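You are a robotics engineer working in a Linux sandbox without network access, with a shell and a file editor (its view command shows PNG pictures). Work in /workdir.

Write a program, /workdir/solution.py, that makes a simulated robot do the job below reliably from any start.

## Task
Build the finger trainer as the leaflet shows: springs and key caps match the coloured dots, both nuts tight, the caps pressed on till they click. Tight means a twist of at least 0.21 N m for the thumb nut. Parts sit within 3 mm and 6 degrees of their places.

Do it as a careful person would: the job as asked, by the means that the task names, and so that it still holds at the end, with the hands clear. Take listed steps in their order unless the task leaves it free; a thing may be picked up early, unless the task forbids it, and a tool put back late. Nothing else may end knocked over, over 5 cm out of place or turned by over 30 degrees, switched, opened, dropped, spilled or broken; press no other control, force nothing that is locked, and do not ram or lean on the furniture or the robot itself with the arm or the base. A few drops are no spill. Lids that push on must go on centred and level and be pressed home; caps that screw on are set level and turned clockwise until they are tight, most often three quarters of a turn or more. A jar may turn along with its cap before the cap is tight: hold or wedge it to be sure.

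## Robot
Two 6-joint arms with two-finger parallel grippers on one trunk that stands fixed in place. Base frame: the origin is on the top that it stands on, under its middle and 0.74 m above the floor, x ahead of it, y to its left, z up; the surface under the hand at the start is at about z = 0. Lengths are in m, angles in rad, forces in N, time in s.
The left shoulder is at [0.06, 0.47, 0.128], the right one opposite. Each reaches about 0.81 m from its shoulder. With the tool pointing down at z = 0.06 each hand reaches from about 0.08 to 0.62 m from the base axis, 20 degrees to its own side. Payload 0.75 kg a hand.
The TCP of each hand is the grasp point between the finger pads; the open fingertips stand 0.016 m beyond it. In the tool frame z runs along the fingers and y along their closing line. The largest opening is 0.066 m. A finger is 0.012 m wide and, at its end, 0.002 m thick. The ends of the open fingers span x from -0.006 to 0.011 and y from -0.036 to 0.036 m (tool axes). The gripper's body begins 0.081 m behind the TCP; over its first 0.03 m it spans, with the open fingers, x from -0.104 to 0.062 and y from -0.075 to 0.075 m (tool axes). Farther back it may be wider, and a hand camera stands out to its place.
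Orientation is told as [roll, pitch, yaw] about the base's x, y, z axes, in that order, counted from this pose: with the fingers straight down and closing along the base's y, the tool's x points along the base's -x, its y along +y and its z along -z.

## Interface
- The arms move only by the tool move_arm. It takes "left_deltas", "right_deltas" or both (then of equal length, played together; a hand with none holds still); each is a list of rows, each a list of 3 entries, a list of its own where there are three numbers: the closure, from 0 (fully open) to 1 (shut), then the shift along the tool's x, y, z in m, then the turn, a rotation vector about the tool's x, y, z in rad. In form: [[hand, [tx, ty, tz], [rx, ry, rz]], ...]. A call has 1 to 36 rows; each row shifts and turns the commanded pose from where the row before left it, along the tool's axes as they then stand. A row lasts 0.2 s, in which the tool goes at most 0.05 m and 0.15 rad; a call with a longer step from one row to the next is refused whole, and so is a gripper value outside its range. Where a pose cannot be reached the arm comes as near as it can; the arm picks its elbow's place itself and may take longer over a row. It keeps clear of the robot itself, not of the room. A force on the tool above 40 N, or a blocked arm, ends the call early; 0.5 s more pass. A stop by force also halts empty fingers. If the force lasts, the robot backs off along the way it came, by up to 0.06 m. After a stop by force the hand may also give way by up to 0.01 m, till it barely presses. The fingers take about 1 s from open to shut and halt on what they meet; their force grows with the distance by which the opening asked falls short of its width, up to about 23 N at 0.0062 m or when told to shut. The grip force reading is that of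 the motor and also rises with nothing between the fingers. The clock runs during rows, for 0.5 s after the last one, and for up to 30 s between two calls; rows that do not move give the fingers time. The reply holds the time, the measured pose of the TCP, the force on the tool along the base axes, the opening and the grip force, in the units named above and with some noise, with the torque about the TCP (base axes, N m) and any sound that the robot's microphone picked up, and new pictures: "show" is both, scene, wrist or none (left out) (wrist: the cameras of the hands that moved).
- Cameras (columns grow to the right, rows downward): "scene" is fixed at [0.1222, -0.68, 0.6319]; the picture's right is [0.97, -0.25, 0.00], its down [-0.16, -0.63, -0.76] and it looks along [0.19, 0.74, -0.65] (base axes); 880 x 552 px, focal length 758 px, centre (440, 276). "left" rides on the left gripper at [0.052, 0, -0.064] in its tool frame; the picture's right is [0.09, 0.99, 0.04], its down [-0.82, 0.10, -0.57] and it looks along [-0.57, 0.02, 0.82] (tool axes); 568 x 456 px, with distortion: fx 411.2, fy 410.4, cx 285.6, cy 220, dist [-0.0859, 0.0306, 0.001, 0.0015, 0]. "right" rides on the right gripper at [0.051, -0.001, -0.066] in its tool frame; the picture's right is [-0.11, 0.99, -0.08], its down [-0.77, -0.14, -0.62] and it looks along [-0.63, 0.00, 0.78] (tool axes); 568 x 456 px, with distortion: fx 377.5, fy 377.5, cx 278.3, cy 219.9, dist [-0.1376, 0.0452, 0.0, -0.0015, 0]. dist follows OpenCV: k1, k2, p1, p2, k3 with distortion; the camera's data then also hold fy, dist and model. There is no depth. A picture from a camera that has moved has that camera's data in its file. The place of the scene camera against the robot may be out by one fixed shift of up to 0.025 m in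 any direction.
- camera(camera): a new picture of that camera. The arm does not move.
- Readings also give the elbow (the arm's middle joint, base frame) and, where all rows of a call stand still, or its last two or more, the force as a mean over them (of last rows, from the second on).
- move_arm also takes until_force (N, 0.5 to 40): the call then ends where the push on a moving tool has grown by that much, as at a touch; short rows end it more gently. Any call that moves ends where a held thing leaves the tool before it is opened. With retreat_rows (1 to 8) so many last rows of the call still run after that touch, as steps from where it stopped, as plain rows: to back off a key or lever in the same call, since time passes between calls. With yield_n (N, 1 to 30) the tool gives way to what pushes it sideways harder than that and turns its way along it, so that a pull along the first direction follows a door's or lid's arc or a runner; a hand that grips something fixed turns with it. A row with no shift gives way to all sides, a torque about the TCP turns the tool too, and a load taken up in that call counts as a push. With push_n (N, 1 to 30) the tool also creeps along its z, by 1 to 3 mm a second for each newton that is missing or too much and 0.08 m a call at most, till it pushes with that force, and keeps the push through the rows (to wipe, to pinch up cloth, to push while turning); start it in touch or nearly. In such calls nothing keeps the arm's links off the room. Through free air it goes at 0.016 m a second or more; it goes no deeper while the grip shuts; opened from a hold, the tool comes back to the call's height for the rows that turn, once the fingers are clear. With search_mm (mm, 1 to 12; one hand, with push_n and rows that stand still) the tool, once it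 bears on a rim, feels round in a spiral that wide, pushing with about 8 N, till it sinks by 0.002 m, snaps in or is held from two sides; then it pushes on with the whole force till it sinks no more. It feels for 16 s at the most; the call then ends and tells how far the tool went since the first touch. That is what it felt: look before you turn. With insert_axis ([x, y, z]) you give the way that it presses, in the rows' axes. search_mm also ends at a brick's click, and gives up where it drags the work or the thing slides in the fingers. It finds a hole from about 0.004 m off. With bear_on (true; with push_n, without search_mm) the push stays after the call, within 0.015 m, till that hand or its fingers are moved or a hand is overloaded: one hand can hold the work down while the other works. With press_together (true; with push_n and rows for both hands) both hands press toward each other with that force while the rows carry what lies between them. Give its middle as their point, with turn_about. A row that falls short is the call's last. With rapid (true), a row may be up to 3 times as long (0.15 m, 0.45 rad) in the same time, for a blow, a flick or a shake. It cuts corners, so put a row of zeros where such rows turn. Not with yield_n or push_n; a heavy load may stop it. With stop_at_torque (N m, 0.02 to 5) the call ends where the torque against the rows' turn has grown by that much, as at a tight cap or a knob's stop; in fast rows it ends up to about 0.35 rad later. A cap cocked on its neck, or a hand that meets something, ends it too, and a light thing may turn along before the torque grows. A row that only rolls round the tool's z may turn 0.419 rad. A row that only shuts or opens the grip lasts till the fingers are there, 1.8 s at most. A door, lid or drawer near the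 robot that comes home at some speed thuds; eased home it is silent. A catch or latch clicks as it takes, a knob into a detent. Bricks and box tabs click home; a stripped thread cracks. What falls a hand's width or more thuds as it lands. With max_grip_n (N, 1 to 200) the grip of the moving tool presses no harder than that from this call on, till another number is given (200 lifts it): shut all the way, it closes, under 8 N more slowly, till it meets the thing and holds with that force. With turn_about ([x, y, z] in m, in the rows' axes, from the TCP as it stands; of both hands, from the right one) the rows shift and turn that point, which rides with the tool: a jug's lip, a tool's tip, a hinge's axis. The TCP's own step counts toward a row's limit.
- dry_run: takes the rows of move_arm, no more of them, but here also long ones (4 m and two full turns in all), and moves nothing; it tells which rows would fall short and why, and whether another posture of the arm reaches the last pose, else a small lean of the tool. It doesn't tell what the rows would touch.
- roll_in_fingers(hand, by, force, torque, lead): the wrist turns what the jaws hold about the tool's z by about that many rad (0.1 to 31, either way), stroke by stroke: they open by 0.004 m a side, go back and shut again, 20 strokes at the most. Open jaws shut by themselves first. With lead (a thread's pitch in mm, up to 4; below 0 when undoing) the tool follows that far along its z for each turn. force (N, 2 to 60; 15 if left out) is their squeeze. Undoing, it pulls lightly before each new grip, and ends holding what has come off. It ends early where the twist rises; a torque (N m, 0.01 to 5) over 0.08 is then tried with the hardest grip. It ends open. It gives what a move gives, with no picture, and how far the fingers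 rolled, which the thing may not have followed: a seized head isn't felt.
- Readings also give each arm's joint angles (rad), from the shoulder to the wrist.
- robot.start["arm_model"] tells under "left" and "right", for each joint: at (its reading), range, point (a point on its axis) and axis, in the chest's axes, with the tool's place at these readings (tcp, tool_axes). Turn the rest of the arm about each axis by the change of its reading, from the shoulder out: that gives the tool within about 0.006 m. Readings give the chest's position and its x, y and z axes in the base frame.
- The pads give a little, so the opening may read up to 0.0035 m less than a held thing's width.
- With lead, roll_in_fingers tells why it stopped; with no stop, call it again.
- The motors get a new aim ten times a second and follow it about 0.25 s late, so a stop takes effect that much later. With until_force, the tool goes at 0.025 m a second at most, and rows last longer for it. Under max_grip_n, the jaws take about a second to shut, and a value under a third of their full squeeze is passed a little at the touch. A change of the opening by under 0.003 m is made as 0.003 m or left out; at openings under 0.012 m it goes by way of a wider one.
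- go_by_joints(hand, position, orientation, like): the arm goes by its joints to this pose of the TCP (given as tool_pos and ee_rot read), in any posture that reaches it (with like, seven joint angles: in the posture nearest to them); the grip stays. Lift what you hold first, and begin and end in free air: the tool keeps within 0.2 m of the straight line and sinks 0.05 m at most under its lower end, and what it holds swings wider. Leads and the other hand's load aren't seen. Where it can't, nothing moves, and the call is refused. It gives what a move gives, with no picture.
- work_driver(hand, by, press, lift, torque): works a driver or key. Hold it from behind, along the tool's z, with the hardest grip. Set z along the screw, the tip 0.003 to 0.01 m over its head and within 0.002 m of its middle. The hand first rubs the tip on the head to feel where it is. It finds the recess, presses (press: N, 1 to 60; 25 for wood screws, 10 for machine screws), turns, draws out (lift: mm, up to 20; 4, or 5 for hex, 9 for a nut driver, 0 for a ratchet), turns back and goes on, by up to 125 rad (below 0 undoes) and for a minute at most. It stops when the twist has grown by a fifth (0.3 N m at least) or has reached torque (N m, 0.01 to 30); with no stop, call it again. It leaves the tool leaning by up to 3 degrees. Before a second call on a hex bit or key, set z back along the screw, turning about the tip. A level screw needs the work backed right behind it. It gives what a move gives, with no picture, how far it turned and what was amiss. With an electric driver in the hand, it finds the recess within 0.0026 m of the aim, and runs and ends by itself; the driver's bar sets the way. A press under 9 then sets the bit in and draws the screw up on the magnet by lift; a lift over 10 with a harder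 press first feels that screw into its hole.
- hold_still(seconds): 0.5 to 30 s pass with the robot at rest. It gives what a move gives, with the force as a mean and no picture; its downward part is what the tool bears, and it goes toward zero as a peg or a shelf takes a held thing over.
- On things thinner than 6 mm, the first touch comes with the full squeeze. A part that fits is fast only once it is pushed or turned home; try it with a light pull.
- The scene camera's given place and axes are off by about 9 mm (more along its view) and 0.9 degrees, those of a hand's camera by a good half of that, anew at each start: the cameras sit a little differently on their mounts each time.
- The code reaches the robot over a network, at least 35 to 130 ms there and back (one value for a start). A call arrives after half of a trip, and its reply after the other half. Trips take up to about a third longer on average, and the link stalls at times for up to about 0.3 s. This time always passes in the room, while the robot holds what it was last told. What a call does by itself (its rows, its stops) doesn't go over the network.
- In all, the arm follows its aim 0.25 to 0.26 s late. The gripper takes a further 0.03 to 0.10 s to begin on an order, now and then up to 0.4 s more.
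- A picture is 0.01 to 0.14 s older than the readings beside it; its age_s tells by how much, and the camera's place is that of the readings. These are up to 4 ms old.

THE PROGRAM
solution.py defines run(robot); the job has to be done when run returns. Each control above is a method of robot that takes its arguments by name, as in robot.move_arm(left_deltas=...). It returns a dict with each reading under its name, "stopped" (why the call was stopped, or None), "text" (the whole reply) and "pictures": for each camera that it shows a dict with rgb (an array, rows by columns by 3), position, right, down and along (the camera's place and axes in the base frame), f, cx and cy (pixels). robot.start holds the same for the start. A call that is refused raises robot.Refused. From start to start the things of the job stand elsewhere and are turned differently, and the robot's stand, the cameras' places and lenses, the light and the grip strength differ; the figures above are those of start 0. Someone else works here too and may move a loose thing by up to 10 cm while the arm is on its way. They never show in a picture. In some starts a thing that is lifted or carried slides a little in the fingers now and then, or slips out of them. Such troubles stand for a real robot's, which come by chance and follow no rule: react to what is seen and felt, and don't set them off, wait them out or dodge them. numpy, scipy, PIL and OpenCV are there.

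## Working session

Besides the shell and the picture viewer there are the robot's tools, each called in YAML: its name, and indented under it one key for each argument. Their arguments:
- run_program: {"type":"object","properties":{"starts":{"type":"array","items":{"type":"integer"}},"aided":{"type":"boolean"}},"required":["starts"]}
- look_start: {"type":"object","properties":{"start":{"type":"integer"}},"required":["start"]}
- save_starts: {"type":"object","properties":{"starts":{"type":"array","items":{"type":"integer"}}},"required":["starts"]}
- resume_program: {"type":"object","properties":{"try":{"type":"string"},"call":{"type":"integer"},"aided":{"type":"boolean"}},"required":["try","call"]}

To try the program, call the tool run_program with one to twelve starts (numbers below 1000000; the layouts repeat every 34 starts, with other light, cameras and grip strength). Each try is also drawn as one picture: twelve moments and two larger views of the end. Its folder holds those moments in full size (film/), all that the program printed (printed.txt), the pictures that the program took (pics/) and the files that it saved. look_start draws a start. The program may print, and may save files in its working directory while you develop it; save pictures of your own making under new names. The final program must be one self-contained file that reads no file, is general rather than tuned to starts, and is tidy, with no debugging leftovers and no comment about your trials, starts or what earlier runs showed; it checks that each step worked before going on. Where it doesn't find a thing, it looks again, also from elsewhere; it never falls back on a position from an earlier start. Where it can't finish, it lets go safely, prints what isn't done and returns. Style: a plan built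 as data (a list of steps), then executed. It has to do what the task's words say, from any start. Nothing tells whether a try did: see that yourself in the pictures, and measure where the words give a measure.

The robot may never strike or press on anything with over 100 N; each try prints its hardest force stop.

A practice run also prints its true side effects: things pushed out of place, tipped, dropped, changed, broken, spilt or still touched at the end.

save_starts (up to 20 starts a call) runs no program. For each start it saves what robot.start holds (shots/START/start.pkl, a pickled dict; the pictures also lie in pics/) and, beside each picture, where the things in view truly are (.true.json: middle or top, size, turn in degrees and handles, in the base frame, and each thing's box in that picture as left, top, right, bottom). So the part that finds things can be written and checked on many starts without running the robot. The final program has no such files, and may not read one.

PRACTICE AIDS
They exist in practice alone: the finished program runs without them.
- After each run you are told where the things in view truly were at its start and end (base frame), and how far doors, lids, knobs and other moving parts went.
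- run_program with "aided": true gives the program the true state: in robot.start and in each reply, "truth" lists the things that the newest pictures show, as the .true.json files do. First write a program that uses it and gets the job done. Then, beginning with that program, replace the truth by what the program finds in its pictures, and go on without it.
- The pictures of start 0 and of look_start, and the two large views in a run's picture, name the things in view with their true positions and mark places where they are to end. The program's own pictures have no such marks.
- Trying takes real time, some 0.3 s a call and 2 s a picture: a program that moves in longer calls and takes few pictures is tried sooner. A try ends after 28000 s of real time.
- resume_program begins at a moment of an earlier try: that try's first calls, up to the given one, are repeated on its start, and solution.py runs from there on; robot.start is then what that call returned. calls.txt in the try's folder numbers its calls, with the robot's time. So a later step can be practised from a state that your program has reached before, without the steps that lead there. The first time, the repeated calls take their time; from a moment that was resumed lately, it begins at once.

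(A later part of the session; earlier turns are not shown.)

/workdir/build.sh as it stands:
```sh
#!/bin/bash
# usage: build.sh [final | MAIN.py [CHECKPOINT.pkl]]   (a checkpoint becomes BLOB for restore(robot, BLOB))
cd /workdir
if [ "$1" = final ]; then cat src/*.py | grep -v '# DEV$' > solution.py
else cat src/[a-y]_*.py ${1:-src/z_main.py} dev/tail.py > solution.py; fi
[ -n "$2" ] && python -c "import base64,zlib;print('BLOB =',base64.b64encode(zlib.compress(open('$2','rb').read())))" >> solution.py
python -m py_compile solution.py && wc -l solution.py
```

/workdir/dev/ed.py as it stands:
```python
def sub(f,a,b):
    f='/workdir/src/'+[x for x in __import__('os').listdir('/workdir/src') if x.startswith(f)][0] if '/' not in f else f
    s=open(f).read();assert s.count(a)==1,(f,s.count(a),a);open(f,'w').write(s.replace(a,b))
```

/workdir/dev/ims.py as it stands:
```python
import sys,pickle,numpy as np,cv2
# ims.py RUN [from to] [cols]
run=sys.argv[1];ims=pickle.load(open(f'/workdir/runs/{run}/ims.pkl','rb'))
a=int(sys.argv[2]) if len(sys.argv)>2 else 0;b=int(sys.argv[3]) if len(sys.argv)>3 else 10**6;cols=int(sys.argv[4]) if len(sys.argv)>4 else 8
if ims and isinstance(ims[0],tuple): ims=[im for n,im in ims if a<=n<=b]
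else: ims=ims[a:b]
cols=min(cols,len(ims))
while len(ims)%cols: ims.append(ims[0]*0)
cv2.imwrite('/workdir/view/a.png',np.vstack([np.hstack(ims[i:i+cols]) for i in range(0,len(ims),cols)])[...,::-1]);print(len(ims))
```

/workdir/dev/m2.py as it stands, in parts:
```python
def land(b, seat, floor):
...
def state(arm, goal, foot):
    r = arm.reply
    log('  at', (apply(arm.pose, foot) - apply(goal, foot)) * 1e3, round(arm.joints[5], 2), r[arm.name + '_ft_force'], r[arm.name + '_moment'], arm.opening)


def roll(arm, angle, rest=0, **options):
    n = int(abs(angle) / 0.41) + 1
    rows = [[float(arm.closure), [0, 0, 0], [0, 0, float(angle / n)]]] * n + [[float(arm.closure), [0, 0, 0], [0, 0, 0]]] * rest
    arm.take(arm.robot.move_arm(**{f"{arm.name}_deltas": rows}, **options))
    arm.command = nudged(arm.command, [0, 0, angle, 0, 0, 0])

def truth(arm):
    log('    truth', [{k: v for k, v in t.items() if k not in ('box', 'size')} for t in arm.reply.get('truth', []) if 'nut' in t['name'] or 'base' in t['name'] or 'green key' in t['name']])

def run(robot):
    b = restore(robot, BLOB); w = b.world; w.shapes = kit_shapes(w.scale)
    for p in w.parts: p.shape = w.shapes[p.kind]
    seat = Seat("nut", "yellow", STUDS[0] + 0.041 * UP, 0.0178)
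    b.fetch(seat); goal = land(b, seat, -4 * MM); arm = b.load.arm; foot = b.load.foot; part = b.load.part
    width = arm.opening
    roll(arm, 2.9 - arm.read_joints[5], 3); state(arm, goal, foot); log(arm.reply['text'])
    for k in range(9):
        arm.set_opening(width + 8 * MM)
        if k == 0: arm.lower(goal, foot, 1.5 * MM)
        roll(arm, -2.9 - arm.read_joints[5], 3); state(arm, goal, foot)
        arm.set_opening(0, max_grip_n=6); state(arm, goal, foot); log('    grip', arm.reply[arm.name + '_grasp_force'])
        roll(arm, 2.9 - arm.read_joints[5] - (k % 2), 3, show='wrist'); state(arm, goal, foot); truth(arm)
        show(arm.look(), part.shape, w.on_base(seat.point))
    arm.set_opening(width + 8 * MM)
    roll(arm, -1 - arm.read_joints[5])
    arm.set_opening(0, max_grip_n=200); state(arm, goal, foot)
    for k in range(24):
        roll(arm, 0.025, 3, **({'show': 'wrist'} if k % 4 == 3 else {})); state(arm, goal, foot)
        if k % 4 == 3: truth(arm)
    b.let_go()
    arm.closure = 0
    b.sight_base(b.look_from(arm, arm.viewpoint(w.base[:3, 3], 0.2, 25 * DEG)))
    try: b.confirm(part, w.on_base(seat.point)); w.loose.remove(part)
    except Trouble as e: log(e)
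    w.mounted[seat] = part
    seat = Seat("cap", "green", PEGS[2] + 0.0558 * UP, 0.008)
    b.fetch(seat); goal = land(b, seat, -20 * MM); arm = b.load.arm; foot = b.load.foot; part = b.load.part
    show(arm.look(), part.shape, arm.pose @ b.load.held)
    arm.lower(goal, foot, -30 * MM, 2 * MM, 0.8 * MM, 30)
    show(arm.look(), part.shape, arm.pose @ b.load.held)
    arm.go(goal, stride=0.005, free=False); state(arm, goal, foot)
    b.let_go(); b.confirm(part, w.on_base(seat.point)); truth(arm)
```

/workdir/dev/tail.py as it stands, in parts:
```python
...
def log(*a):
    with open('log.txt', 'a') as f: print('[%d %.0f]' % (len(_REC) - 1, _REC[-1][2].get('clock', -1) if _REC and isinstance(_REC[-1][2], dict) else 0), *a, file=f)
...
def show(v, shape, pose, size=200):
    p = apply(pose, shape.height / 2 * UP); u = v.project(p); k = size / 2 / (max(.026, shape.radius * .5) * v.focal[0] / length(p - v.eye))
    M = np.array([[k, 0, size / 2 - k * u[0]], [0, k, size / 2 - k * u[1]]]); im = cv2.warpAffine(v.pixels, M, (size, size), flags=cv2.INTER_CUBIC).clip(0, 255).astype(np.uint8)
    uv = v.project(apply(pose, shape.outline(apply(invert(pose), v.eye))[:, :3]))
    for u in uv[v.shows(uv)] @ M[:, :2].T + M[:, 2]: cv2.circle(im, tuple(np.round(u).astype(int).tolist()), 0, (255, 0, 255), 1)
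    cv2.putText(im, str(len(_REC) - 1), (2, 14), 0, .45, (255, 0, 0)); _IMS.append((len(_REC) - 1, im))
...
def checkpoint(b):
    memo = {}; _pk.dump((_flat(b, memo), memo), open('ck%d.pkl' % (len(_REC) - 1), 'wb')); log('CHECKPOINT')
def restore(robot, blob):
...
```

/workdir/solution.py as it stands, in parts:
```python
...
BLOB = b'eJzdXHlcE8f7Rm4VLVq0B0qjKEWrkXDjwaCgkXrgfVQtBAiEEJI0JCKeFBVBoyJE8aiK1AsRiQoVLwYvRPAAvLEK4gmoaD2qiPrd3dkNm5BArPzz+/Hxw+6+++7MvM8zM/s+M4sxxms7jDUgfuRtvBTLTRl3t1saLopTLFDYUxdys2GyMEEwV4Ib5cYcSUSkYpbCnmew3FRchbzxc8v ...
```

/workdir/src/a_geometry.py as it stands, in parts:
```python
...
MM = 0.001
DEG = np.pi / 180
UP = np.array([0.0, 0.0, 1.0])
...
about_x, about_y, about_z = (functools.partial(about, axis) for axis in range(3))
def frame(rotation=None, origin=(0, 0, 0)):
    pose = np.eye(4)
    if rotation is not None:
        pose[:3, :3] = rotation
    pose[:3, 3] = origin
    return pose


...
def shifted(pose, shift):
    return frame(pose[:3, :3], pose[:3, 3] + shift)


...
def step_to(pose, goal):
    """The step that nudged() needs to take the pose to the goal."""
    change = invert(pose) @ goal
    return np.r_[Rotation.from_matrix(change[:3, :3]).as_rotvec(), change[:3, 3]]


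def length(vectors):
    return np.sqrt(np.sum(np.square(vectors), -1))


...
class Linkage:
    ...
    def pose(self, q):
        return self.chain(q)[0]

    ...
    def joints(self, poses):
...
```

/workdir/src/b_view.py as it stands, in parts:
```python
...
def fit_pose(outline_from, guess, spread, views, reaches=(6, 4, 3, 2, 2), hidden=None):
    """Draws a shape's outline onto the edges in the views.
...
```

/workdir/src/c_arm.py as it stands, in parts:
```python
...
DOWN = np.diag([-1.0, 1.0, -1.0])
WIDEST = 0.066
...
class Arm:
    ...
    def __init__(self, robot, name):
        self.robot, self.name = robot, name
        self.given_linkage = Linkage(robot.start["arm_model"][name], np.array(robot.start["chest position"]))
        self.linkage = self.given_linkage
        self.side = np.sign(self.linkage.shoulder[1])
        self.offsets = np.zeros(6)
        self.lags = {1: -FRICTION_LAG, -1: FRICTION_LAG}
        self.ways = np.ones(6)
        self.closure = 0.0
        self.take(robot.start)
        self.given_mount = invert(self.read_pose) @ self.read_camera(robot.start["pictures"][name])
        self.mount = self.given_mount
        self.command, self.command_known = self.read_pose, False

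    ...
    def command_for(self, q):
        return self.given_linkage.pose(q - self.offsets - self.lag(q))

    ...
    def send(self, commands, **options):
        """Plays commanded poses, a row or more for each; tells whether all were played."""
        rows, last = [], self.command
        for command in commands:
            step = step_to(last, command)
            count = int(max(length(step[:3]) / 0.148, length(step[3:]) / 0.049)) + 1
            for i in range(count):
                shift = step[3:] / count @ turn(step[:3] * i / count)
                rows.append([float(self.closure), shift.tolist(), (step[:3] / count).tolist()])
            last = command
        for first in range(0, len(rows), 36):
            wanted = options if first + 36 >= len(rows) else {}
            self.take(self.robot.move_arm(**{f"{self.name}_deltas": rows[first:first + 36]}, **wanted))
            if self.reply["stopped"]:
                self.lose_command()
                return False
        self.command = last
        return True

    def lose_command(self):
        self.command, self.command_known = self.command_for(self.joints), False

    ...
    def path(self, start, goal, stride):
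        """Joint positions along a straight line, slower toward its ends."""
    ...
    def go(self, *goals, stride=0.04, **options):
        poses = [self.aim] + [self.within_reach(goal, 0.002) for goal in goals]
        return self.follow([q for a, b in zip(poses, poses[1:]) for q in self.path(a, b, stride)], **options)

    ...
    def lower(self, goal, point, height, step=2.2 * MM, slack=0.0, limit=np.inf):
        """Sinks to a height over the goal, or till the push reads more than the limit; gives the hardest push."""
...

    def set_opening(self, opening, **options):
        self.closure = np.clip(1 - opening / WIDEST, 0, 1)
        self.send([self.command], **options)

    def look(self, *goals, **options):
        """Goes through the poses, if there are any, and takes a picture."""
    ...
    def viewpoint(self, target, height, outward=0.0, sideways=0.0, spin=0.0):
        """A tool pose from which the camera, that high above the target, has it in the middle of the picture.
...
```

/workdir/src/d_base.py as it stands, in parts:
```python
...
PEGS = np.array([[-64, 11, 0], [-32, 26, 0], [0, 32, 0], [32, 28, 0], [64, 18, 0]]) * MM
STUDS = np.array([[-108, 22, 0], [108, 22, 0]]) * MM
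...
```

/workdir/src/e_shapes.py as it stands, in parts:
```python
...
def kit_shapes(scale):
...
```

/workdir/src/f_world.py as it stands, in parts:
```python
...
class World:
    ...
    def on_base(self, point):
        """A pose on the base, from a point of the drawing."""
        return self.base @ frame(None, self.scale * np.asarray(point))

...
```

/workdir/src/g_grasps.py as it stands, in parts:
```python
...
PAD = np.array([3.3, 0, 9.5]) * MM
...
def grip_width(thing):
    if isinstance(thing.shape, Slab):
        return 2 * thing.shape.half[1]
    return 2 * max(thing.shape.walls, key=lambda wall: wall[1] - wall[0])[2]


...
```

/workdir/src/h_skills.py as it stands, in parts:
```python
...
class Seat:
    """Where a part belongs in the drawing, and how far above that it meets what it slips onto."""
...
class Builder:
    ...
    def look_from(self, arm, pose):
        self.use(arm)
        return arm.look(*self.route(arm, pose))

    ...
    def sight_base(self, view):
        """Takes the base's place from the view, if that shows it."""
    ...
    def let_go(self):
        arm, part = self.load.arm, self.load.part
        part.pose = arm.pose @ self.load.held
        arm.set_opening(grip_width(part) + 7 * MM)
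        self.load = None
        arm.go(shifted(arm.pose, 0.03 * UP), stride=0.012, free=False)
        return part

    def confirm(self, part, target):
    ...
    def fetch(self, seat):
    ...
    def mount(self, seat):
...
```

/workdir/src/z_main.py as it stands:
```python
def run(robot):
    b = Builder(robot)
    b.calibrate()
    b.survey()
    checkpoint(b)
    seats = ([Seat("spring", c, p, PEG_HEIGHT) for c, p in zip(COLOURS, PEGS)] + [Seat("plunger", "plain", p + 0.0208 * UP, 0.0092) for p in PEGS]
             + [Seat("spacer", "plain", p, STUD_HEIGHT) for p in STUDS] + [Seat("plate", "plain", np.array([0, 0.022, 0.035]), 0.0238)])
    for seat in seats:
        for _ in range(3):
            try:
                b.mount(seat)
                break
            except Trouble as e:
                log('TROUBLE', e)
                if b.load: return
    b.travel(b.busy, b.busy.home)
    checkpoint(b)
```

View /workdir/view/a.png

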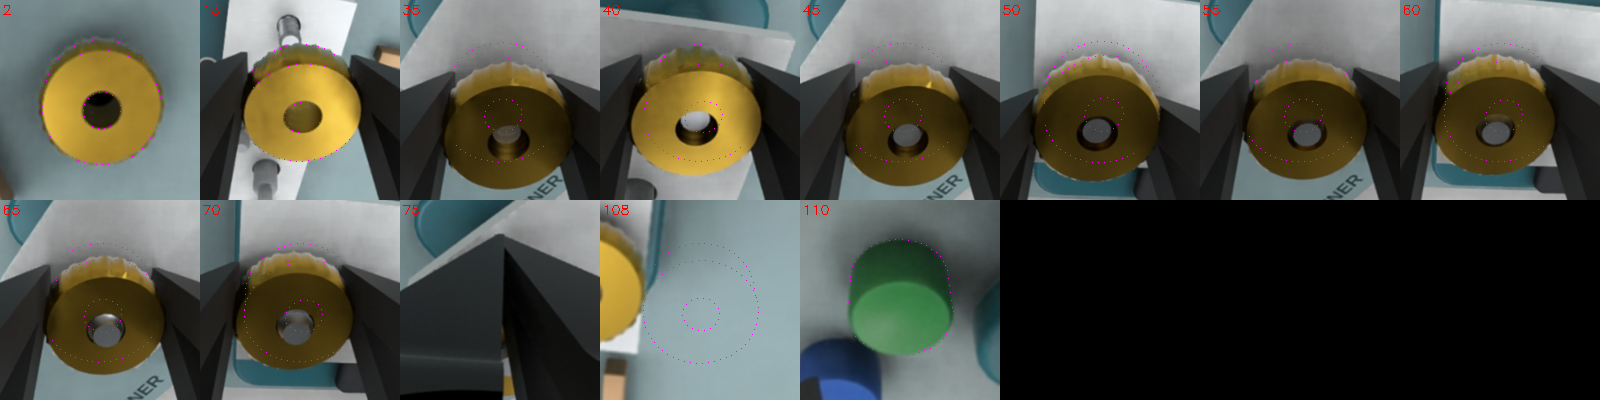

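```bash
cd /workdir && python - <<'E'
import pickle,numpy as np
R=pickle.load(open('runs/017_start15/rec.pkl','rb'))
for i in (34,39): print(R[i][2]['text'][:900]);print()
print([k for k in R[34][2]])
for i in range(24,75):
    o=R[i][2]
    if 'left_tool_pos' in o and R[i][0]=='move_arm': print(i,np.round((np.array(o['left_tool_pos'])-R[24][2]['left_tool_pos'])*1e3,1),np.round((np.array(o['left_joint angles'])-R[24][2]['left_joint angles'])[[0,1,3,4,5,6]]*1e3).astype(int))
E
tail -3 runs/017_start15/calls.txt | cut -c1-200; head -3 runs/017_start15/calls.txt | cut -c1-200
```

```text
clock: 721.0
left_tool_pos: [0.2546, 0.0863, 0.083]
left_ee_rot: [0.054, -0.012, 2.332]
left_ft_force: [-2.4, 3.4, -0.7]
left_mean force: [-2.84, 1.94, 0.51]
left_moment: [0.03, 0.07, 0.06]
left_grip_width: 0.0255
left_grasp_force: 6.6
left_joint angles: [1.077, 0.319, 0.0, 1.632, 0.059, 1.187, -2.899]
left_elbow: [0.1319, 0.337, 0.394]
right_tool_pos: [0.2606, -0.4178, 0.2373]
right_ee_rot: [0.025, 0.007, 0.225]
right_ft_force: [-6.6, -0.4, -4.5]
right_mean force: [-6.37, -0.78, -4.21]
right_moment: [-0.06, 0.27, -0.02]
right_grip_width: 0.0658
right_grasp_force: 0.1
right_joint angles: [0.23, -0.499, 0.0, 2.012, 0.024, 1.635, 0.007]
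right_elbow: [-0.029, -0.4912, 0.4201]
left joints allow a turn about the tool's z of: [0.0, -5.934]
chest position: [-0.0, -0.0001, 0.1279]
chest axes: [[1.0, 0.0, 0.0], [0.0, 1.0, 0.0], [0.0, 0.0, 1.0]]

clock: 730.1
left_tool_pos: [0.2552, 0.0841, 0.0835]
left_ee_rot: [-0.049, -0.031, -1.321]
left_ft_force: [0.3, -0.9, -0.4]
left_moment: [0.01, 0.05, -0.01]
left_grip_width: 0.0255
left_grasp_force: 6.0
left_joint angles: [1.077, 0.318, 0.0, 1.634, 0.059, 1.173, -0.269]
left_elbow: [0.1307, 0.338, 0.3941]
right_tool_pos: [0.2606, -0.4178, 0.2373]
right_ee_rot: [0.025, 0.007, 0.225]
right_ft_force: [2.7, 0.9, 2.7]
right_moment: [-0.01, 0.16, 0.01]
right_grip_width: 0.0658
right_grasp_force: 0.1
right_joint angles: [0.23, -0.497, 0.0, 2.012, 0.024, 1.635, 0.007]
right_elbow: [-0.029, -0.4912, 0.4201]
left joints allow a turn about the tool's z of: [2.793, -3.316]
chest position: [-0.0, -0.0001, 0.1279]
chest axes: [[1.0, 0.0, 0.0], [0.0, 1.0, 0.0], [0.0, 0.0, 1.0]]
stopped in row 9 (left hand): the held thing left the tool; the commanded pose is now the measured one

['stopped', 'text', 'clock', 'left_tool_pos', 'left_ee_rot', 'left_ft_force', 'left_mean force', 'left_moment', 'left_grip_width', 'left_grasp_force', 'left_joint angles', 'left_elbow', 'right_tool_pos', 'right_ee_rot', 'right_ft_force', 'right_mean force', 'right_moment', 'right_grip_width', 'right_grasp_force', 'right_joint angles', 'right_elbow', "left joints allow a turn about the tool's z of", 'chest position', 'chest axes', 'truth', 'pictures']
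24 [0. 0. 0.] [0 0 0 0 0 0]
25 [-0.4  0.9 -0.8] [-2  2  0  0  5 -9]
26 [-3.4  3.6 -5.3] [   7    9    4  -14   17 2147]
27 [-3.   2.7 -6.5] [   7   16   -1  -12   21 2574]
28 [-1.3  1.4 -7.9] [   3   18   -1   -8   10 2658]
29 [-0.7 -0.5 -8.7] [   3   19    0   -5   -2 2674]
30 [ -1.2   1.  -12.4] [   3   19   14   -7  -14 2679]
31 [ -1.2   1.3 -14.4] [   3   19   20   -7  -23 2679]
32 [ -0.7   3.4 -17.6] [   0   19   32   -7  -35 5801]
33 [ -2.2   3.1 -17.6] [   1   19   32   -5  -33 5801]
34 [ -4.    2.8 -17.6] [  5  19  32   0 -28  -2]
36 [ -2.7   3.4 -17.4] [  3  19  32  -5 -28  -2]
37 [ -1.9   4.6 -17.6] [   0   18   37   -5  -33 5791]
38 [ -3.4   3.5 -17.4] [   3   18   37   -1  -33 5789]
39 [ -3.4   0.6 -17.1] [   5   18   34    0  -42 2628]
41 [ -3.4   0.6 -17.1] [   5   18   34    0  -42 2633]
42 [ -2.4   0.3 -17.1] [   5   18   34   -1  -46 5793]
43 [ -3.2  -0.1 -17.1] [   3   18   34    6  -46 5789]
44 [ -2.9   1.  -17.4] [  5  16  37  -1 -46   7]
46 [ -3.3   0.8 -17.4] [  5  16  37   0 -46   7]
47 [ -2.3   1.6 -17.3] [   3   16   37   -3  -44 5791]
48 [ -3.4   1.3 -17.3] [   5   16   37    2  -42 5794]
49 [-10.3   0.9 -17.3] [  15   16   37    9  -30 1017]
51 [ -5.1   1.4 -17.4] [   8   16   37   -3  -39 1007]
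52 [ -2.9   1.5 -17.3] [   3   16   37    0  -44 5786]
53 [ -3.1   1.4 -17.3] [   3   16   37    2  -44 5786]
54 [ -3.    1.8 -17.4] [  3  16  37   0 -42   3]
56 [ -3.    1.8 -17.4] [  3  16  37   0 -42   1]
57 [ -2.6   0.5 -17.2] [   3   16   37    2  -49 5789]
58 [ -3.6   1.2 -17.3] [   5   16   37    2  -42 5789]
59 [ -2.8   2.2 -17.3] [   3   16   37   -1  -40 1010]
61 [ -2.8   2.2 -17.3] [   3   16   37   -3  -40 1007]
62 [ -2.7   1.5 -17.2] [   3   16   35   -1  -42 5789]
63 [ -3.5   1.4 -17.2] [   5   16   35    0  -42 5789]
64 [ -3.    1.5 -17.2] [  5  16  35  -1 -44   1]
66 [ -3.1   1.5 -17.2] [  5  16  35  -1 -44   1]
67 [ -3.3   1.1 -17. ] [   5   16   35    0  -44 5796]
68 [ -3.5   0.9 -17. ] [   5   16   35    0  -44 5796]
69 [ -2.7   2.2 -17.4] [   1   16   37    0  -42 1000]
71 [ -2.7   1.7 -17.3] [  3  16  37  -1 -44 996]
72 [ -3.1   2.3 -17.1] [   3   16   35    0  -39 5791]
73 [ -3.5   1.9 -17. ] [   3   16   35    2  -39 5791]
74 [  6.3  -2.7 -13.1] [ -6  14  25 -10 -65 310]
589 860.9 s move_arm
590 861.6 s move_arm
591 862.7 s move_arm
1 0.8 s go_by_joints
2 1.6 s go_by_joints
3 3.8 s move_arm
```

```bash
cd /workdir && python - <<'E'
import sys;sys.path.insert(0,'dev')
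from ed import sub
sub('c','''            step = step_to(last, command)
            count = int(max(length(step[:3]) / 0.148, length(step[3:]) / 0.049)) + 1
''','''            step = step_to(last, command).round(9)
            most = 0.148 if np.delete(step, 2).any() else 0.41
            count = int(max(length(step[:3]) / most, length(step[3:]) / 0.049)) + 1
''')
sub('c','''            wanted = options if first + 36 >= len(rows) else {}
''','''            wanted = options if first + 36 >= len(rows) else {**options, "show": "none"}
''')
sub('c','''self.command, self.command_known = self.command_for(self.joints), False''','''self.command, self.command_known = self.read_pose, False''')
sub('c','''    def set_opening(''','''    def roll(self, angle, pace=0.4, rest=0, **options):
        """Turns the wrist alone; with the hand pointing down, a positive angle is clockwise."""
        angles = np.r_[np.linspace(0, angle, int(abs(angle) / pace) + 2)[1:], [angle] * rest]
        return self.send([self.command @ frame(about_z(angle)) for angle in angles], **options)

    def press(self, depth):
        """Shifts the command down, so that the hand bears harder on what it touches."""
        return self.send([shifted(self.command, -depth * UP)])

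    @property
    def twist(self):
        return self.reply[f"{self.name}_moment"][2]

    def set_opening(''')
s=open('dev/m2.py').read()
head=s[:s.index('def roll(')]
open('dev/m2.py','w').write(head+'''
def truth(arm):
    log('    truth', [(t['name'][-4:], t['centre'], t['yaw']) for t in arm.reply.get('truth', []) if 'nut' in t['name'] or 'base' in t['name'] or 'green key' in t['name']])

def screw(b, part, seat, steps):
    w = b.world; arm = b.busy; SW = 2.85; ZERO = np.zeros(3); opening = grip_width(part) + 12 * MM
    def tool_over():
        q = arm.linkage.joints(frame(DOWN, [*part.pose[:2, 3], w.on_base(seat.point)[2, 3] + 19.5 * MM]))
        q[5] = -SW + arm.offsets[5]
        return arm.linkage.pose(q)
    def sight(view):
        fit = fit_pose(part.shape.outline, part.pose, [0.002] * 3 + [1.5 * MM, 1.5 * MM, 0.3 * MM], [view], (12, 8, 6, 4, 3, 3))
        part.pose = fit.pose; show(view, part.shape, fit.pose)
        log('  nut', (fit.pose - w.on_base(seat.point))[:3, 3] * 1e3, 'off', (fit.pose - arm.pose)[:2, 3] * 1e3, round(fit.support, 2))
    arm.closure = 1 - opening / WIDEST
    sight(b.look_from(arm, shifted(tool_over(), 0.035 * UP)))
    tool = tool_over(); arm.go(shifted(tool, 0.022 * UP), stride=0.012); arm.lower(tool, PAD * UP, 0, 2.6 * MM)
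    for k in range(10):
        arm.set_opening(0); state(arm, tool, ZERO); arm.press(3 * MM); state(arm, tool, ZERO)
        done = arm.roll(SW - arm.read_joints[5], 0.4 if k < 5 else 0.12, stop_at_torque=0.15); state(arm, tool, ZERO)
        if not done: break
        arm.press(-3 * MM); arm.set_opening(opening); state(arm, tool, ZERO)
        arm.roll(-SW - arm.read_joints[5], rest=1, show='wrist'); truth(arm); part.pose = shifted(part.pose, -1.15 * MM * UP); sight(arm.look())
    arm.press(4 * MM); state(arm, tool, ZERO)
    for k in range(8):
        if arm.push > 9: break
        arm.press(2 * MM); state(arm, tool, ZERO)
    for k in range(steps):
        arm.roll(0.025, **({'show': 'wrist'} if k % 6 == 5 else {})); state(arm, tool, ZERO)
        if k % 6 == 5: truth(arm)
    arm.send([arm.read_pose]); arm.set_opening(opening); state(arm, tool, ZERO); sight(arm.look())
    arm.go(shifted(arm.pose, 0.03 * UP), stride=0.012, free=False)

def run(robot):
    b = restore(robot, BLOB); w = b.world; w.shapes = kit_shapes(w.scale)
    for p in w.parts: p.shape = w.shapes[p.kind]
    seat = Seat("nut", "yellow", STUDS[0] + 0.041 * UP, 0.0178); start = Seat("nut", "yellow", STUDS[0] + 0.0493 * UP, 0.0095)
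    b.mount(start)
    screw(b, w.mounted[start], seat, 24)
    arm = b.busy; arm.closure = 0
    b.sight_base(b.look_from(arm, arm.viewpoint(w.base[:3, 3], 0.22, 5 * DEG)))
    checkpoint(b)
    seat = Seat("cap", "green", PEGS[2] + 0.0558 * UP, 0.008)
    b.fetch(seat); goal = land(b, seat, -20 * MM); arm = b.load.arm; foot = b.load.foot; part = b.load.part
    show(arm.look(), part.shape, arm.pose @ b.load.held)
    arm.lower(goal, foot, -30 * MM, 2 * MM, 0.8 * MM, 30)
    show(arm.look(), part.shape, arm.pose @ b.load.held)
    arm.go(goal, stride=0.005, free=False); state(arm, goal, foot)
    b.let_go(); b.confirm(part, w.on_base(seat.point)); truth(arm)
''')
E
./build.sh dev/m2.py runs/014_start15/ck478.pkl
```

```text
1510 solution.py
```

resume_program:
  try: "014_start15"
  call: 478
  aided: true

```text
start 15: the program ran to its end; ended at 824 s after 137 calls; force stops 0; side effects: none; picture: runs/018_start15/film.png
truly, at the start (base frame, m): trainer base middle [0.242, -0.034, 0.043], turned -87.0 degrees; black spring middle [0.323, 0.167, 0.018], turned 147.0 degrees; plunger middle [0.436, 0.084, 0.028], turned 171.0 degrees; blue spring middle [0.243, 0.229, 0.018], turned -46.0 degrees; plunger middle [0.439, 0.03, 0.028], turned -55.0 degrees; green spring middle [0.292, 0.222, 0.018], turned -87.0 degrees; plunger middle [0.442, -0.023, 0.028], turned -104.0 degrees; red spring middle [0.307, 0.09, 0.018], turned -115.0 degrees; plunger middle [0.445, -0.077, 0.028], turned 37.0 degrees; yellow spring middle [0.198, 0.204, 0.018], turned 22.0 degrees; plunger middle [0.48, -0.122, 0.025], turned -109.0 degrees; guide plate middle [0.365, -0.03, 0.018], turned 94.0 degrees; spacer middle [0.341, 0.238, 0.021], turned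 -151.0 degrees; spacer middle [0.327, -0.274, 0.021], turned 156.0 degrees; black key cap middle [0.225, -0.311, 0.01], turned 138.0 degrees; blue key cap middle [0.343, -0.211, 0.01], turned 50.0 degrees
truly, at the end (base frame, m): trainer base middle [0.243, -0.034, 0.043], turned -87.0 degrees; black spring middle [0.25, 0.035, 0.038], turned 100.0 degrees; plunger middle [0.266, -0.102, 0.067], turned 115.0 degrees; plunger middle [0.25, 0.035, 0.067], turned -82.0 degrees; plunger middle [0.269, 0.002, 0.067], turned -41.0 degrees; plunger middle [0.277, -0.032, 0.067], turned 122.0 degrees; plunger middle [0.275, -0.067, 0.067], turned -47.0 degrees; guide plate middle [0.266, -0.034, 0.062], turned -87.0 degrees; spacer middle [0.273, -0.149, 0.04], turned 115.0 degrees; black key cap middle [0.226, -0.311, 0.01], turned 138.0 degrees; blue key cap middle [0.342, -0.211, 0.01], turned 50.0 degrees; green key cap middle [0.277, -0.032, 0.089], turned 177.0 degrees; red key cap middle [0.422, -0.2, 0.01], turned -30.0 degrees; yellow key cap middle [0.289, -0.266, 0.01], turned 116.0 degrees; thumb nut middle [0.26, 0.083, 0.08], turned 93.0 degrees; finger trainer board middle [0.322, -0.03, 0.003], turned -87.0 degrees
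```

```bash
cd /workdir; dev/lg 018_start15 12 90 | cut -c1-200;  dev/lg 018_start15 91 200 -s | cut -c1-200; python dev/ims.py 018_start15
```

```text
[13 693] in hand [-0.02 25.56 -0.01 -0.91 0.04 0.65] 0.81 0.7 73 0.0273
[13 693] base [0.04 -0.03 0.88 0.01 -0.03 -0.03] 0.72 23
[28 705] landed [0.06 -0.3 0.22] 6.0 8.8
[31 709] placed [7.71 4.72 -0 0.07 0.18 -0.11] 0.81 0.76 105
[32 715] nut [0.12 0.05 8.69] off [-0.28 0.1 ] 0.76
[43 725] at [-0.16 0.06 -0.05] -2.81 [0.7, -0.1, 8.0] [0.14, 0.11, -0.03] 0.0278
[44 725] at [-0.16 0.06 -0.15] -2.81 [-2.6, 1.1, 11.7] [0.15, 0.13, -0.02] 0.0278
[45 729] at [0.01 -0.03 -1.96] 2.87 [-1.4, 5.2, 5.3] [-0.18, -0.06, 0.03] 0.0273
[47 731] at [0.02 -0.02 -1.96] 2.88 [-0.2, -0.8, 2.4] [0.15, 0.07, 0.02] 0.0403
[48 734] truth [('base', [0.242, -0.035, 0.043], -87.0), (' cap', [0.305, -0.215, 0.01], 132.0), (' nut', [0.26, 0.083, 0.081], 37.0), (' nut', [0.388, -0.282, 0.01], 97.0)]
[49 -1] nut [-0.05 0.22 7.39] off [-0.39 0.31] 0.77
[50 736] at [0.1 0 -2.19] -2.81 [-0.4, 2.5, 0.0] [-0.2, -0.09, 0.05] 0.0263
[51 736] at [0.01 -0.13 -2.45] -2.82 [1.4, -1.1, 6.2] [0.14, 0.18, -0.04] 0.0255
[52 740] STOPPED stopped in row 14 (left hand): the torque grew by the amount asked; the commanded pose is now the measured one
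[52 740] at [-0.01 -0.23 -3.95] 1.86 [1.5, -1.1, 3.5] [-0.06, -0.06, -0.25] 0.0255
[53 741] at [-0.01 -0.24 -4.04] 1.84 [1.3, -2.9, 11.3] [0.41, 0.17, -0.14] 0.0255
[54 741] at [-0.02 -0.22 -4.07] 1.85 [-0.6, 0.4, 8.6] [0.6, -0.13, 0.05] 0.0255
[55 742] at [-0.02 -0.22 -3.97] 1.87 [1.9, -0.3, 10.8] [0.21, 0.01, 0.13] 0.0252
[56 743] at [-0.03 -0.21 -4.08] 1.9 [1.7, -1.0, 12.4] [0.44, 0.17, 0.2] 0.0252
[57 744] at [0.06 -0.21 -3.98] 1.91 [1.5, -1.8, 11.0] [0.63, 0.26, 0.24] 0.0252
[58 744] at [-0.04 -0.22 -3.97] 1.94 [-0.6, 2.2, 4.8] [0.26, 0.21, 0.25] 0.0255
[59 745] at [0.06 -0.1 -3.99] 1.97 [-1.6, 1.5, 5.9] [0.44, -0.01, 0.21] 0.0252
[59 745] truth [('base', [0.242, -0.034, 0.043], -87.0), (' cap', [0.305, -0.215, 0.01], 132.0), (' nut', [0.26, 0.083, 0.08], 117.0), (' nut', [0.388, -0.282, 0.01], 97.0)]
[60 746] at [0.06 -0.11 -3.98] 1.98 [-2.7, 4.1, 6.8] [0.17, 0.15, 0.24] 0.0252
[61 747] at [0.07 -0.12 -3.97] 2.01 [-3.1, 4.4, 2.2] [0.12, 0.22, 0.28] 0.0255
[62 748] at [0.07 -0.12 -4.07] 2.04 [-0.3, 1.4, 10.4] [0.33, 0.04, 0.26] 0.0255
[63 748] at [0.06 -0.1 -4.09] 2.06 [0.8, -1.3, 12.5] [0.5, 0.16, 0.28] 0.0252
[64 749] at [0.07 -0.12 -4.07] 2.09 [-1.8, 1.7, 5.4] [0.34, 0.3, 0.28] 0.0255
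[65 750] at [0.05 -0.09 -4.11] 2.12 [-3.1, 3.4, 5.6] [0.11, 0.02, 0.25] 0.0252
[65 750] truth [('base', [0.243, -0.034, 0.043], -87.0), (' cap', [0.305, -0.215, 0.01], 132.0), (' nut', [0.26, 0.083, 0.08], 109.0), (' nut', [0.388, -0.282, 0.01], 97.0)]
[66 751] at [0.06 -0.12 -4.07] 2.14 [0.9, -2.6, 12.0] [0.67, 0.24, 0.25] 0.0255
[67 752] at [0.07 -0.13 -4.06] 2.16 [0.0, 1.5, 9.1] [0.45, 0.36, 0.28] 0.0255
[68 752] at [0.06 -0.11 -4.09] 2.18 [-0.7, 2.0, 6.9] [0.54, 0.21, 0.28] 0.0255
[69 753] at [0.06 -0.11 -4.08] 2.21 [-0.9, -1.1, 6.9] [0.67, -0.1, 0.29] 0.0255
[70 754] at [0.06 -0.12 -4.08] 2.23 [-1.4, 0.8, 8.7] [0.45, 0.24, 0.31] 0.0255
[71 755] at [0.07 -0.13 -4.06] 2.25 [-1.5, 1.6, 5.2] [0.3, 0.32, 0.28] 0.0255
[71 755] truth [('base', [0.243, -0.034, 0.043], -87.0), (' cap', [0.305, -0.215, 0.01], 132.0), (' nut', [0.26, 0.083, 0.08], 101.0), (' nut', [0.388, -0.282, 0.01], 97.0)]
[72 755] at [0.05 -0.11 -4.09] 2.29 [-1.9, 1.5, 3.6] [0.7, -0.26, 0.32] 0.0255
[73 756] at [0.05 -0.11 -4.09] 2.3 [-1.6, 0.9, 8.8] [0.43, 0.21, 0.37] 0.0255
[74 757] at [0.06 -0.12 -4.07] 2.33 [-0.4, 2.1, 6.1] [0.13, 0.3, 0.35] 0.0255
[75 758] at [0.06 -0.11 -4.08] 2.36 [0.9, -1.7, 11.2] [0.53, 0.09, 0.34] 0.0255
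[76 758] at [0.06 -0.11 -4.08] 2.38 [0.0, 1.9, 5.7] [0.22, 0.13, 0.33] 0.0255
[77 759] at [0.05 -0.11 -4.09] 2.41 [-0.8, 0.9, 9.0] [0.43, 0.19, 0.31] 0.0255
[77 759] truth [('base', [0.243, -0.034, 0.043], -87.0), (' cap', [0.305, -0.215, 0.01], 132.0), (' nut', [0.26, 0.083, 0.08], 92.0), (' nut', [0.388, -0.282, 0.01], 97.0)]
[79 761] at [-0.57 -1.18 -3.45] 2.39 [-1.2, 1.1, -0.1] [-0.11, -0.12, -0.02] 0.0403
[80 -1] nut [0.14 -0.11 6.91] off [0.59 1.02] 0.71
[84 769] base [0.01 0.01 -0.37 0.04 0.55 -0.04] 0.93 138
[84 769] CHECKPOINT
[84 769] MOVE cap green right [304.17 -214.19 10.18] tilt 0 pitch -20 cost 0.8 
[86 776] hover [0.02 0.05 -0 -0.2 -0.09 -0.05] 0.85 0.79 61
[91 781] sink [-1.77 3.39 -0.22] [2 14 9] 2.7
[92 782] gripped 0.0247 0.0257 32.7 [1.22 8.85 0.83 0.92 3.76 -0.74]
[94 787] in hand [-0.09 4.78 0 0.71 0.08 0.11] 0.83 0.68 38 0.0247
[94 787] base [0 -0.07 1.3 -0.16 0.03 -0.03] 0.8 36
[96 789] sink [0.19 0.86 23.03] [0 -4 -3] 4.9
[97 790] sink [-0.62 0.26 21.22] [-0 -4 -4] 4.4
[98 791] sink [-0.45 -0.18 18.93] [1 -6 -1] 4.8
[99 791] sink [-0.13 -0.34 16.83] [1 -6 0] 5.6
[100 792] sink [0.28 -0.23 14.73] [2 -6 2] 4.9
[101 793] sink [-0.13 -0.3 12.93] [2 -6 2] 4.1
[102 794] sink [0.18 -0.24 11.83] [2 -6 2] 4.7
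[103 794] sink [0.45 -0.3 9.63] [2 -6 2] 4.9
[104 795] sink [-0.41 -0.15 7.14] [2 -5 4] 4.6
[105 796] sink [-0.42 -0.36 5.74] [2 -5 4] 4.9
[106 797] sink [0.6 3.2 2.55] [-0 -4 -2] 3.6
[107 798] sink [1.21 3.39 2.25] [0 -10 -7] 5.1
[108 798] sink [0.94 1.15 1.74] [1 -8 -2] 8.9
[110 799] sink [1.43 1.03 1.54] [3 -12 -2] 9.6
[111 800] SOUND heard: snap
[111 800] sink [1.4 0.93 0.55] [3 -13 0] 12.2
[112 801] sink [2.13 0.89 0.54] [2 -19 1] 15.0
[113 802] sink [2.42 1.01 0.45] [4 -24 -0] 16.7
[114 802] sink [2.1 0.92 0.36] [7 -27 2] 15.0
[115 803] sink [2.02 0.8 0.35] [5 -26 4] 16.7
[116 804] sink [1.97 0.73 0.36] [7 -27 4] 18.7
[117 805] sink [1.98 0.7 0.36] [9 -27 2] 20.4
[118 805] sink [1.31 0.77 0.09] [15 -24 2] 19.3
[119 806] sink [1.27 0.73 0.09] [16 -26 2] 20.7
[120 807] sink [1.42 0.65 -0.01] [17 -26 0] 22.8
[121 808] sink [1.27 0.66 0.08] [13 -25 -3] 18.1
[122 808] sink [1.27 0.66 -0.02] [13 -25 -3] 23.0
[123 809] sink [1.83 0.66 -0.11] [16 -29 -3] 27.0
[124 810] sink [1.72 0.65 -0.22] [14 -29 -3] 24.2
[125 811] sink [1.54 0.55 -0.31] [15 -29 0] 23.9
[126 812] sink [1.54 0.56 -0.42] [14 -29 -1] 26.6
[127 812] sink [1.26 0.52 -0.32] [14 -26 -1] 23.8
[128 813] sink [1.13 0.57 -0.42] [14 -26 -1] 24.5
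[129 814] sink [1.17 0.48 -0.52] [14 -26 -1] 27.4
[130 815] sink [0.65 0.44 -0.72] [14 -22 -3] 22.6
[131 816] sink [0.65 0.44 -0.72] [14 -22 -3] 24.4
[132 816] sink [0.65 0.44 -0.92] [14 -22 -3] 25.2
[134 819] at [-2.3 -1.75 1.35] -0.48 [1.7, 3.0, -4.4] [-0.21, 0.04, 0.04] 0.0247
[137 824] placed [-1.77 -2.36 -0 -1.09 0.04 -0.19] 0.77 0.6 61
[137 824] truth [('base', [0.243, -0.034, 0.043], -87.0), (' cap', [0.277, -0.032, 0.089], 177.0), (' nut', [0.26, 0.083, 0.08], 93.0), (' nut', [0.388, -0.282, 0.01], 97.0)]
[137 824] cpu 3.583038907
16
```

View /workdir/view/a.png

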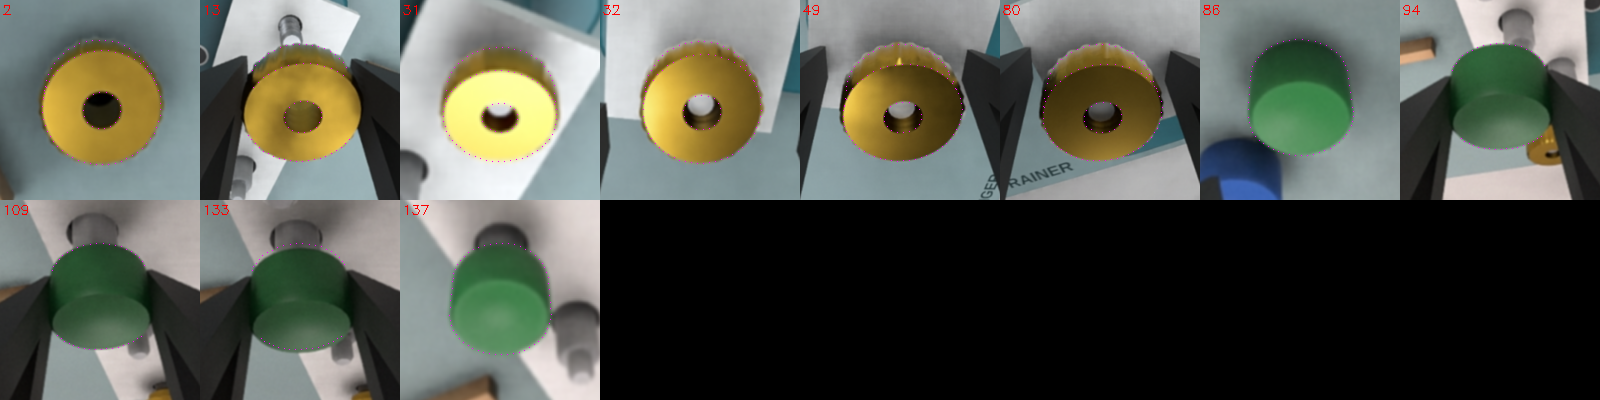

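```bash
cd /workdir && python - <<'E'
import sys;sys.path.insert(0,'dev')
from ed import sub
f='/workdir/dev/m2.py'
sub(f,'w.on_base(seat.point)[2, 3] + 19.5 * MM','part.pose[2, 3] + 20 * MM')
sub(f,'state(arm, tool, ZERO); arm.press(3 * MM); state(arm, tool, ZERO)','arm.press(1.1 * MM)')
sub(f,'arm.press(-3 * MM); arm.set_opening(opening); state(arm, tool, ZERO)','arm.set_opening(opening)')
sub(f,"arm.send([arm.read_pose]); arm.set_opening(opening)","arm.press(-4 * MM); state(arm, tool, ZERO); arm.set_opening(opening)")
s=open(f).read()
s=s[:s.index('    seat = Seat("cap"')].replace('seat, 24)','seat, 36)')
open(f,'w').write(s)
E
./build.sh dev/m2.py runs/014_start15/ck478.pkl
```

```text
1503 solution.py
```

resume_program:
  try: "014_start15"
  call: 478
  aided: true

```text
start 15: the program ran to its end; ended at 883 s after 174 calls; force stops 0; side effects: none; picture: runs/019_start15/film.png
truly, at the start (base frame, m): trainer base middle [0.242, -0.034, 0.043], turned -87.0 degrees; black spring middle [0.323, 0.167, 0.018], turned 147.0 degrees; plunger middle [0.436, 0.084, 0.028], turned 171.0 degrees; blue spring middle [0.243, 0.229, 0.018], turned -46.0 degrees; plunger middle [0.439, 0.03, 0.028], turned -55.0 degrees; green spring middle [0.292, 0.222, 0.018], turned -87.0 degrees; plunger middle [0.442, -0.023, 0.028], turned -104.0 degrees; red spring middle [0.307, 0.09, 0.018], turned -115.0 degrees; plunger middle [0.445, -0.077, 0.028], turned 37.0 degrees; yellow spring middle [0.198, 0.204, 0.018], turned 22.0 degrees; plunger middle [0.48, -0.122, 0.025], turned -109.0 degrees; guide plate middle [0.365, -0.03, 0.018], turned 94.0 degrees; spacer middle [0.341, 0.238, 0.021], turned -151.0 degrees; spacer middle [0.327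, -0.274, 0.021], turned 156.0 degrees; black key cap middle [0.225, -0.311, 0.01], turned 138.0 degrees; blue key cap middle [0.343, -0.211, 0.01], turned 50.0 degrees
truly, at the end (base frame, m): trainer base middle [0.242, -0.034, 0.043], turned -87.0 degrees; black spring middle [0.25, 0.034, 0.038], turned 100.0 degrees; plunger middle [0.265, -0.103, 0.067], turned 115.0 degrees; plunger middle [0.25, 0.034, 0.067], turned -82.0 degrees; plunger middle [0.268, 0.002, 0.067], turned -40.0 degrees; plunger middle [0.276, -0.032, 0.067], turned 120.0 degrees; plunger middle [0.275, -0.067, 0.067], turned -47.0 degrees; guide plate middle [0.265, -0.034, 0.062], turned -87.0 degrees; spacer middle [0.273, -0.149, 0.04], turned 116.0 degrees; black key cap middle [0.225, -0.312, 0.01], turned 138.0 degrees; blue key cap middle [0.342, -0.211, 0.01], turned 50.0 degrees; green key cap middle [0.305, -0.215, 0.01], turned 132.0 degrees; red key cap middle [0.422, -0.2, 0.01], turned -30.0 degrees; yellow key cap middle [0.289, -0.266, 0.01], turned 116.0 degrees; thumb nut middle [0.259, 0.083, 0.074], turned -62.0 degrees; thumb nut middle [0.388, -0.282, 0.01], turned 97.0 degrees
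```

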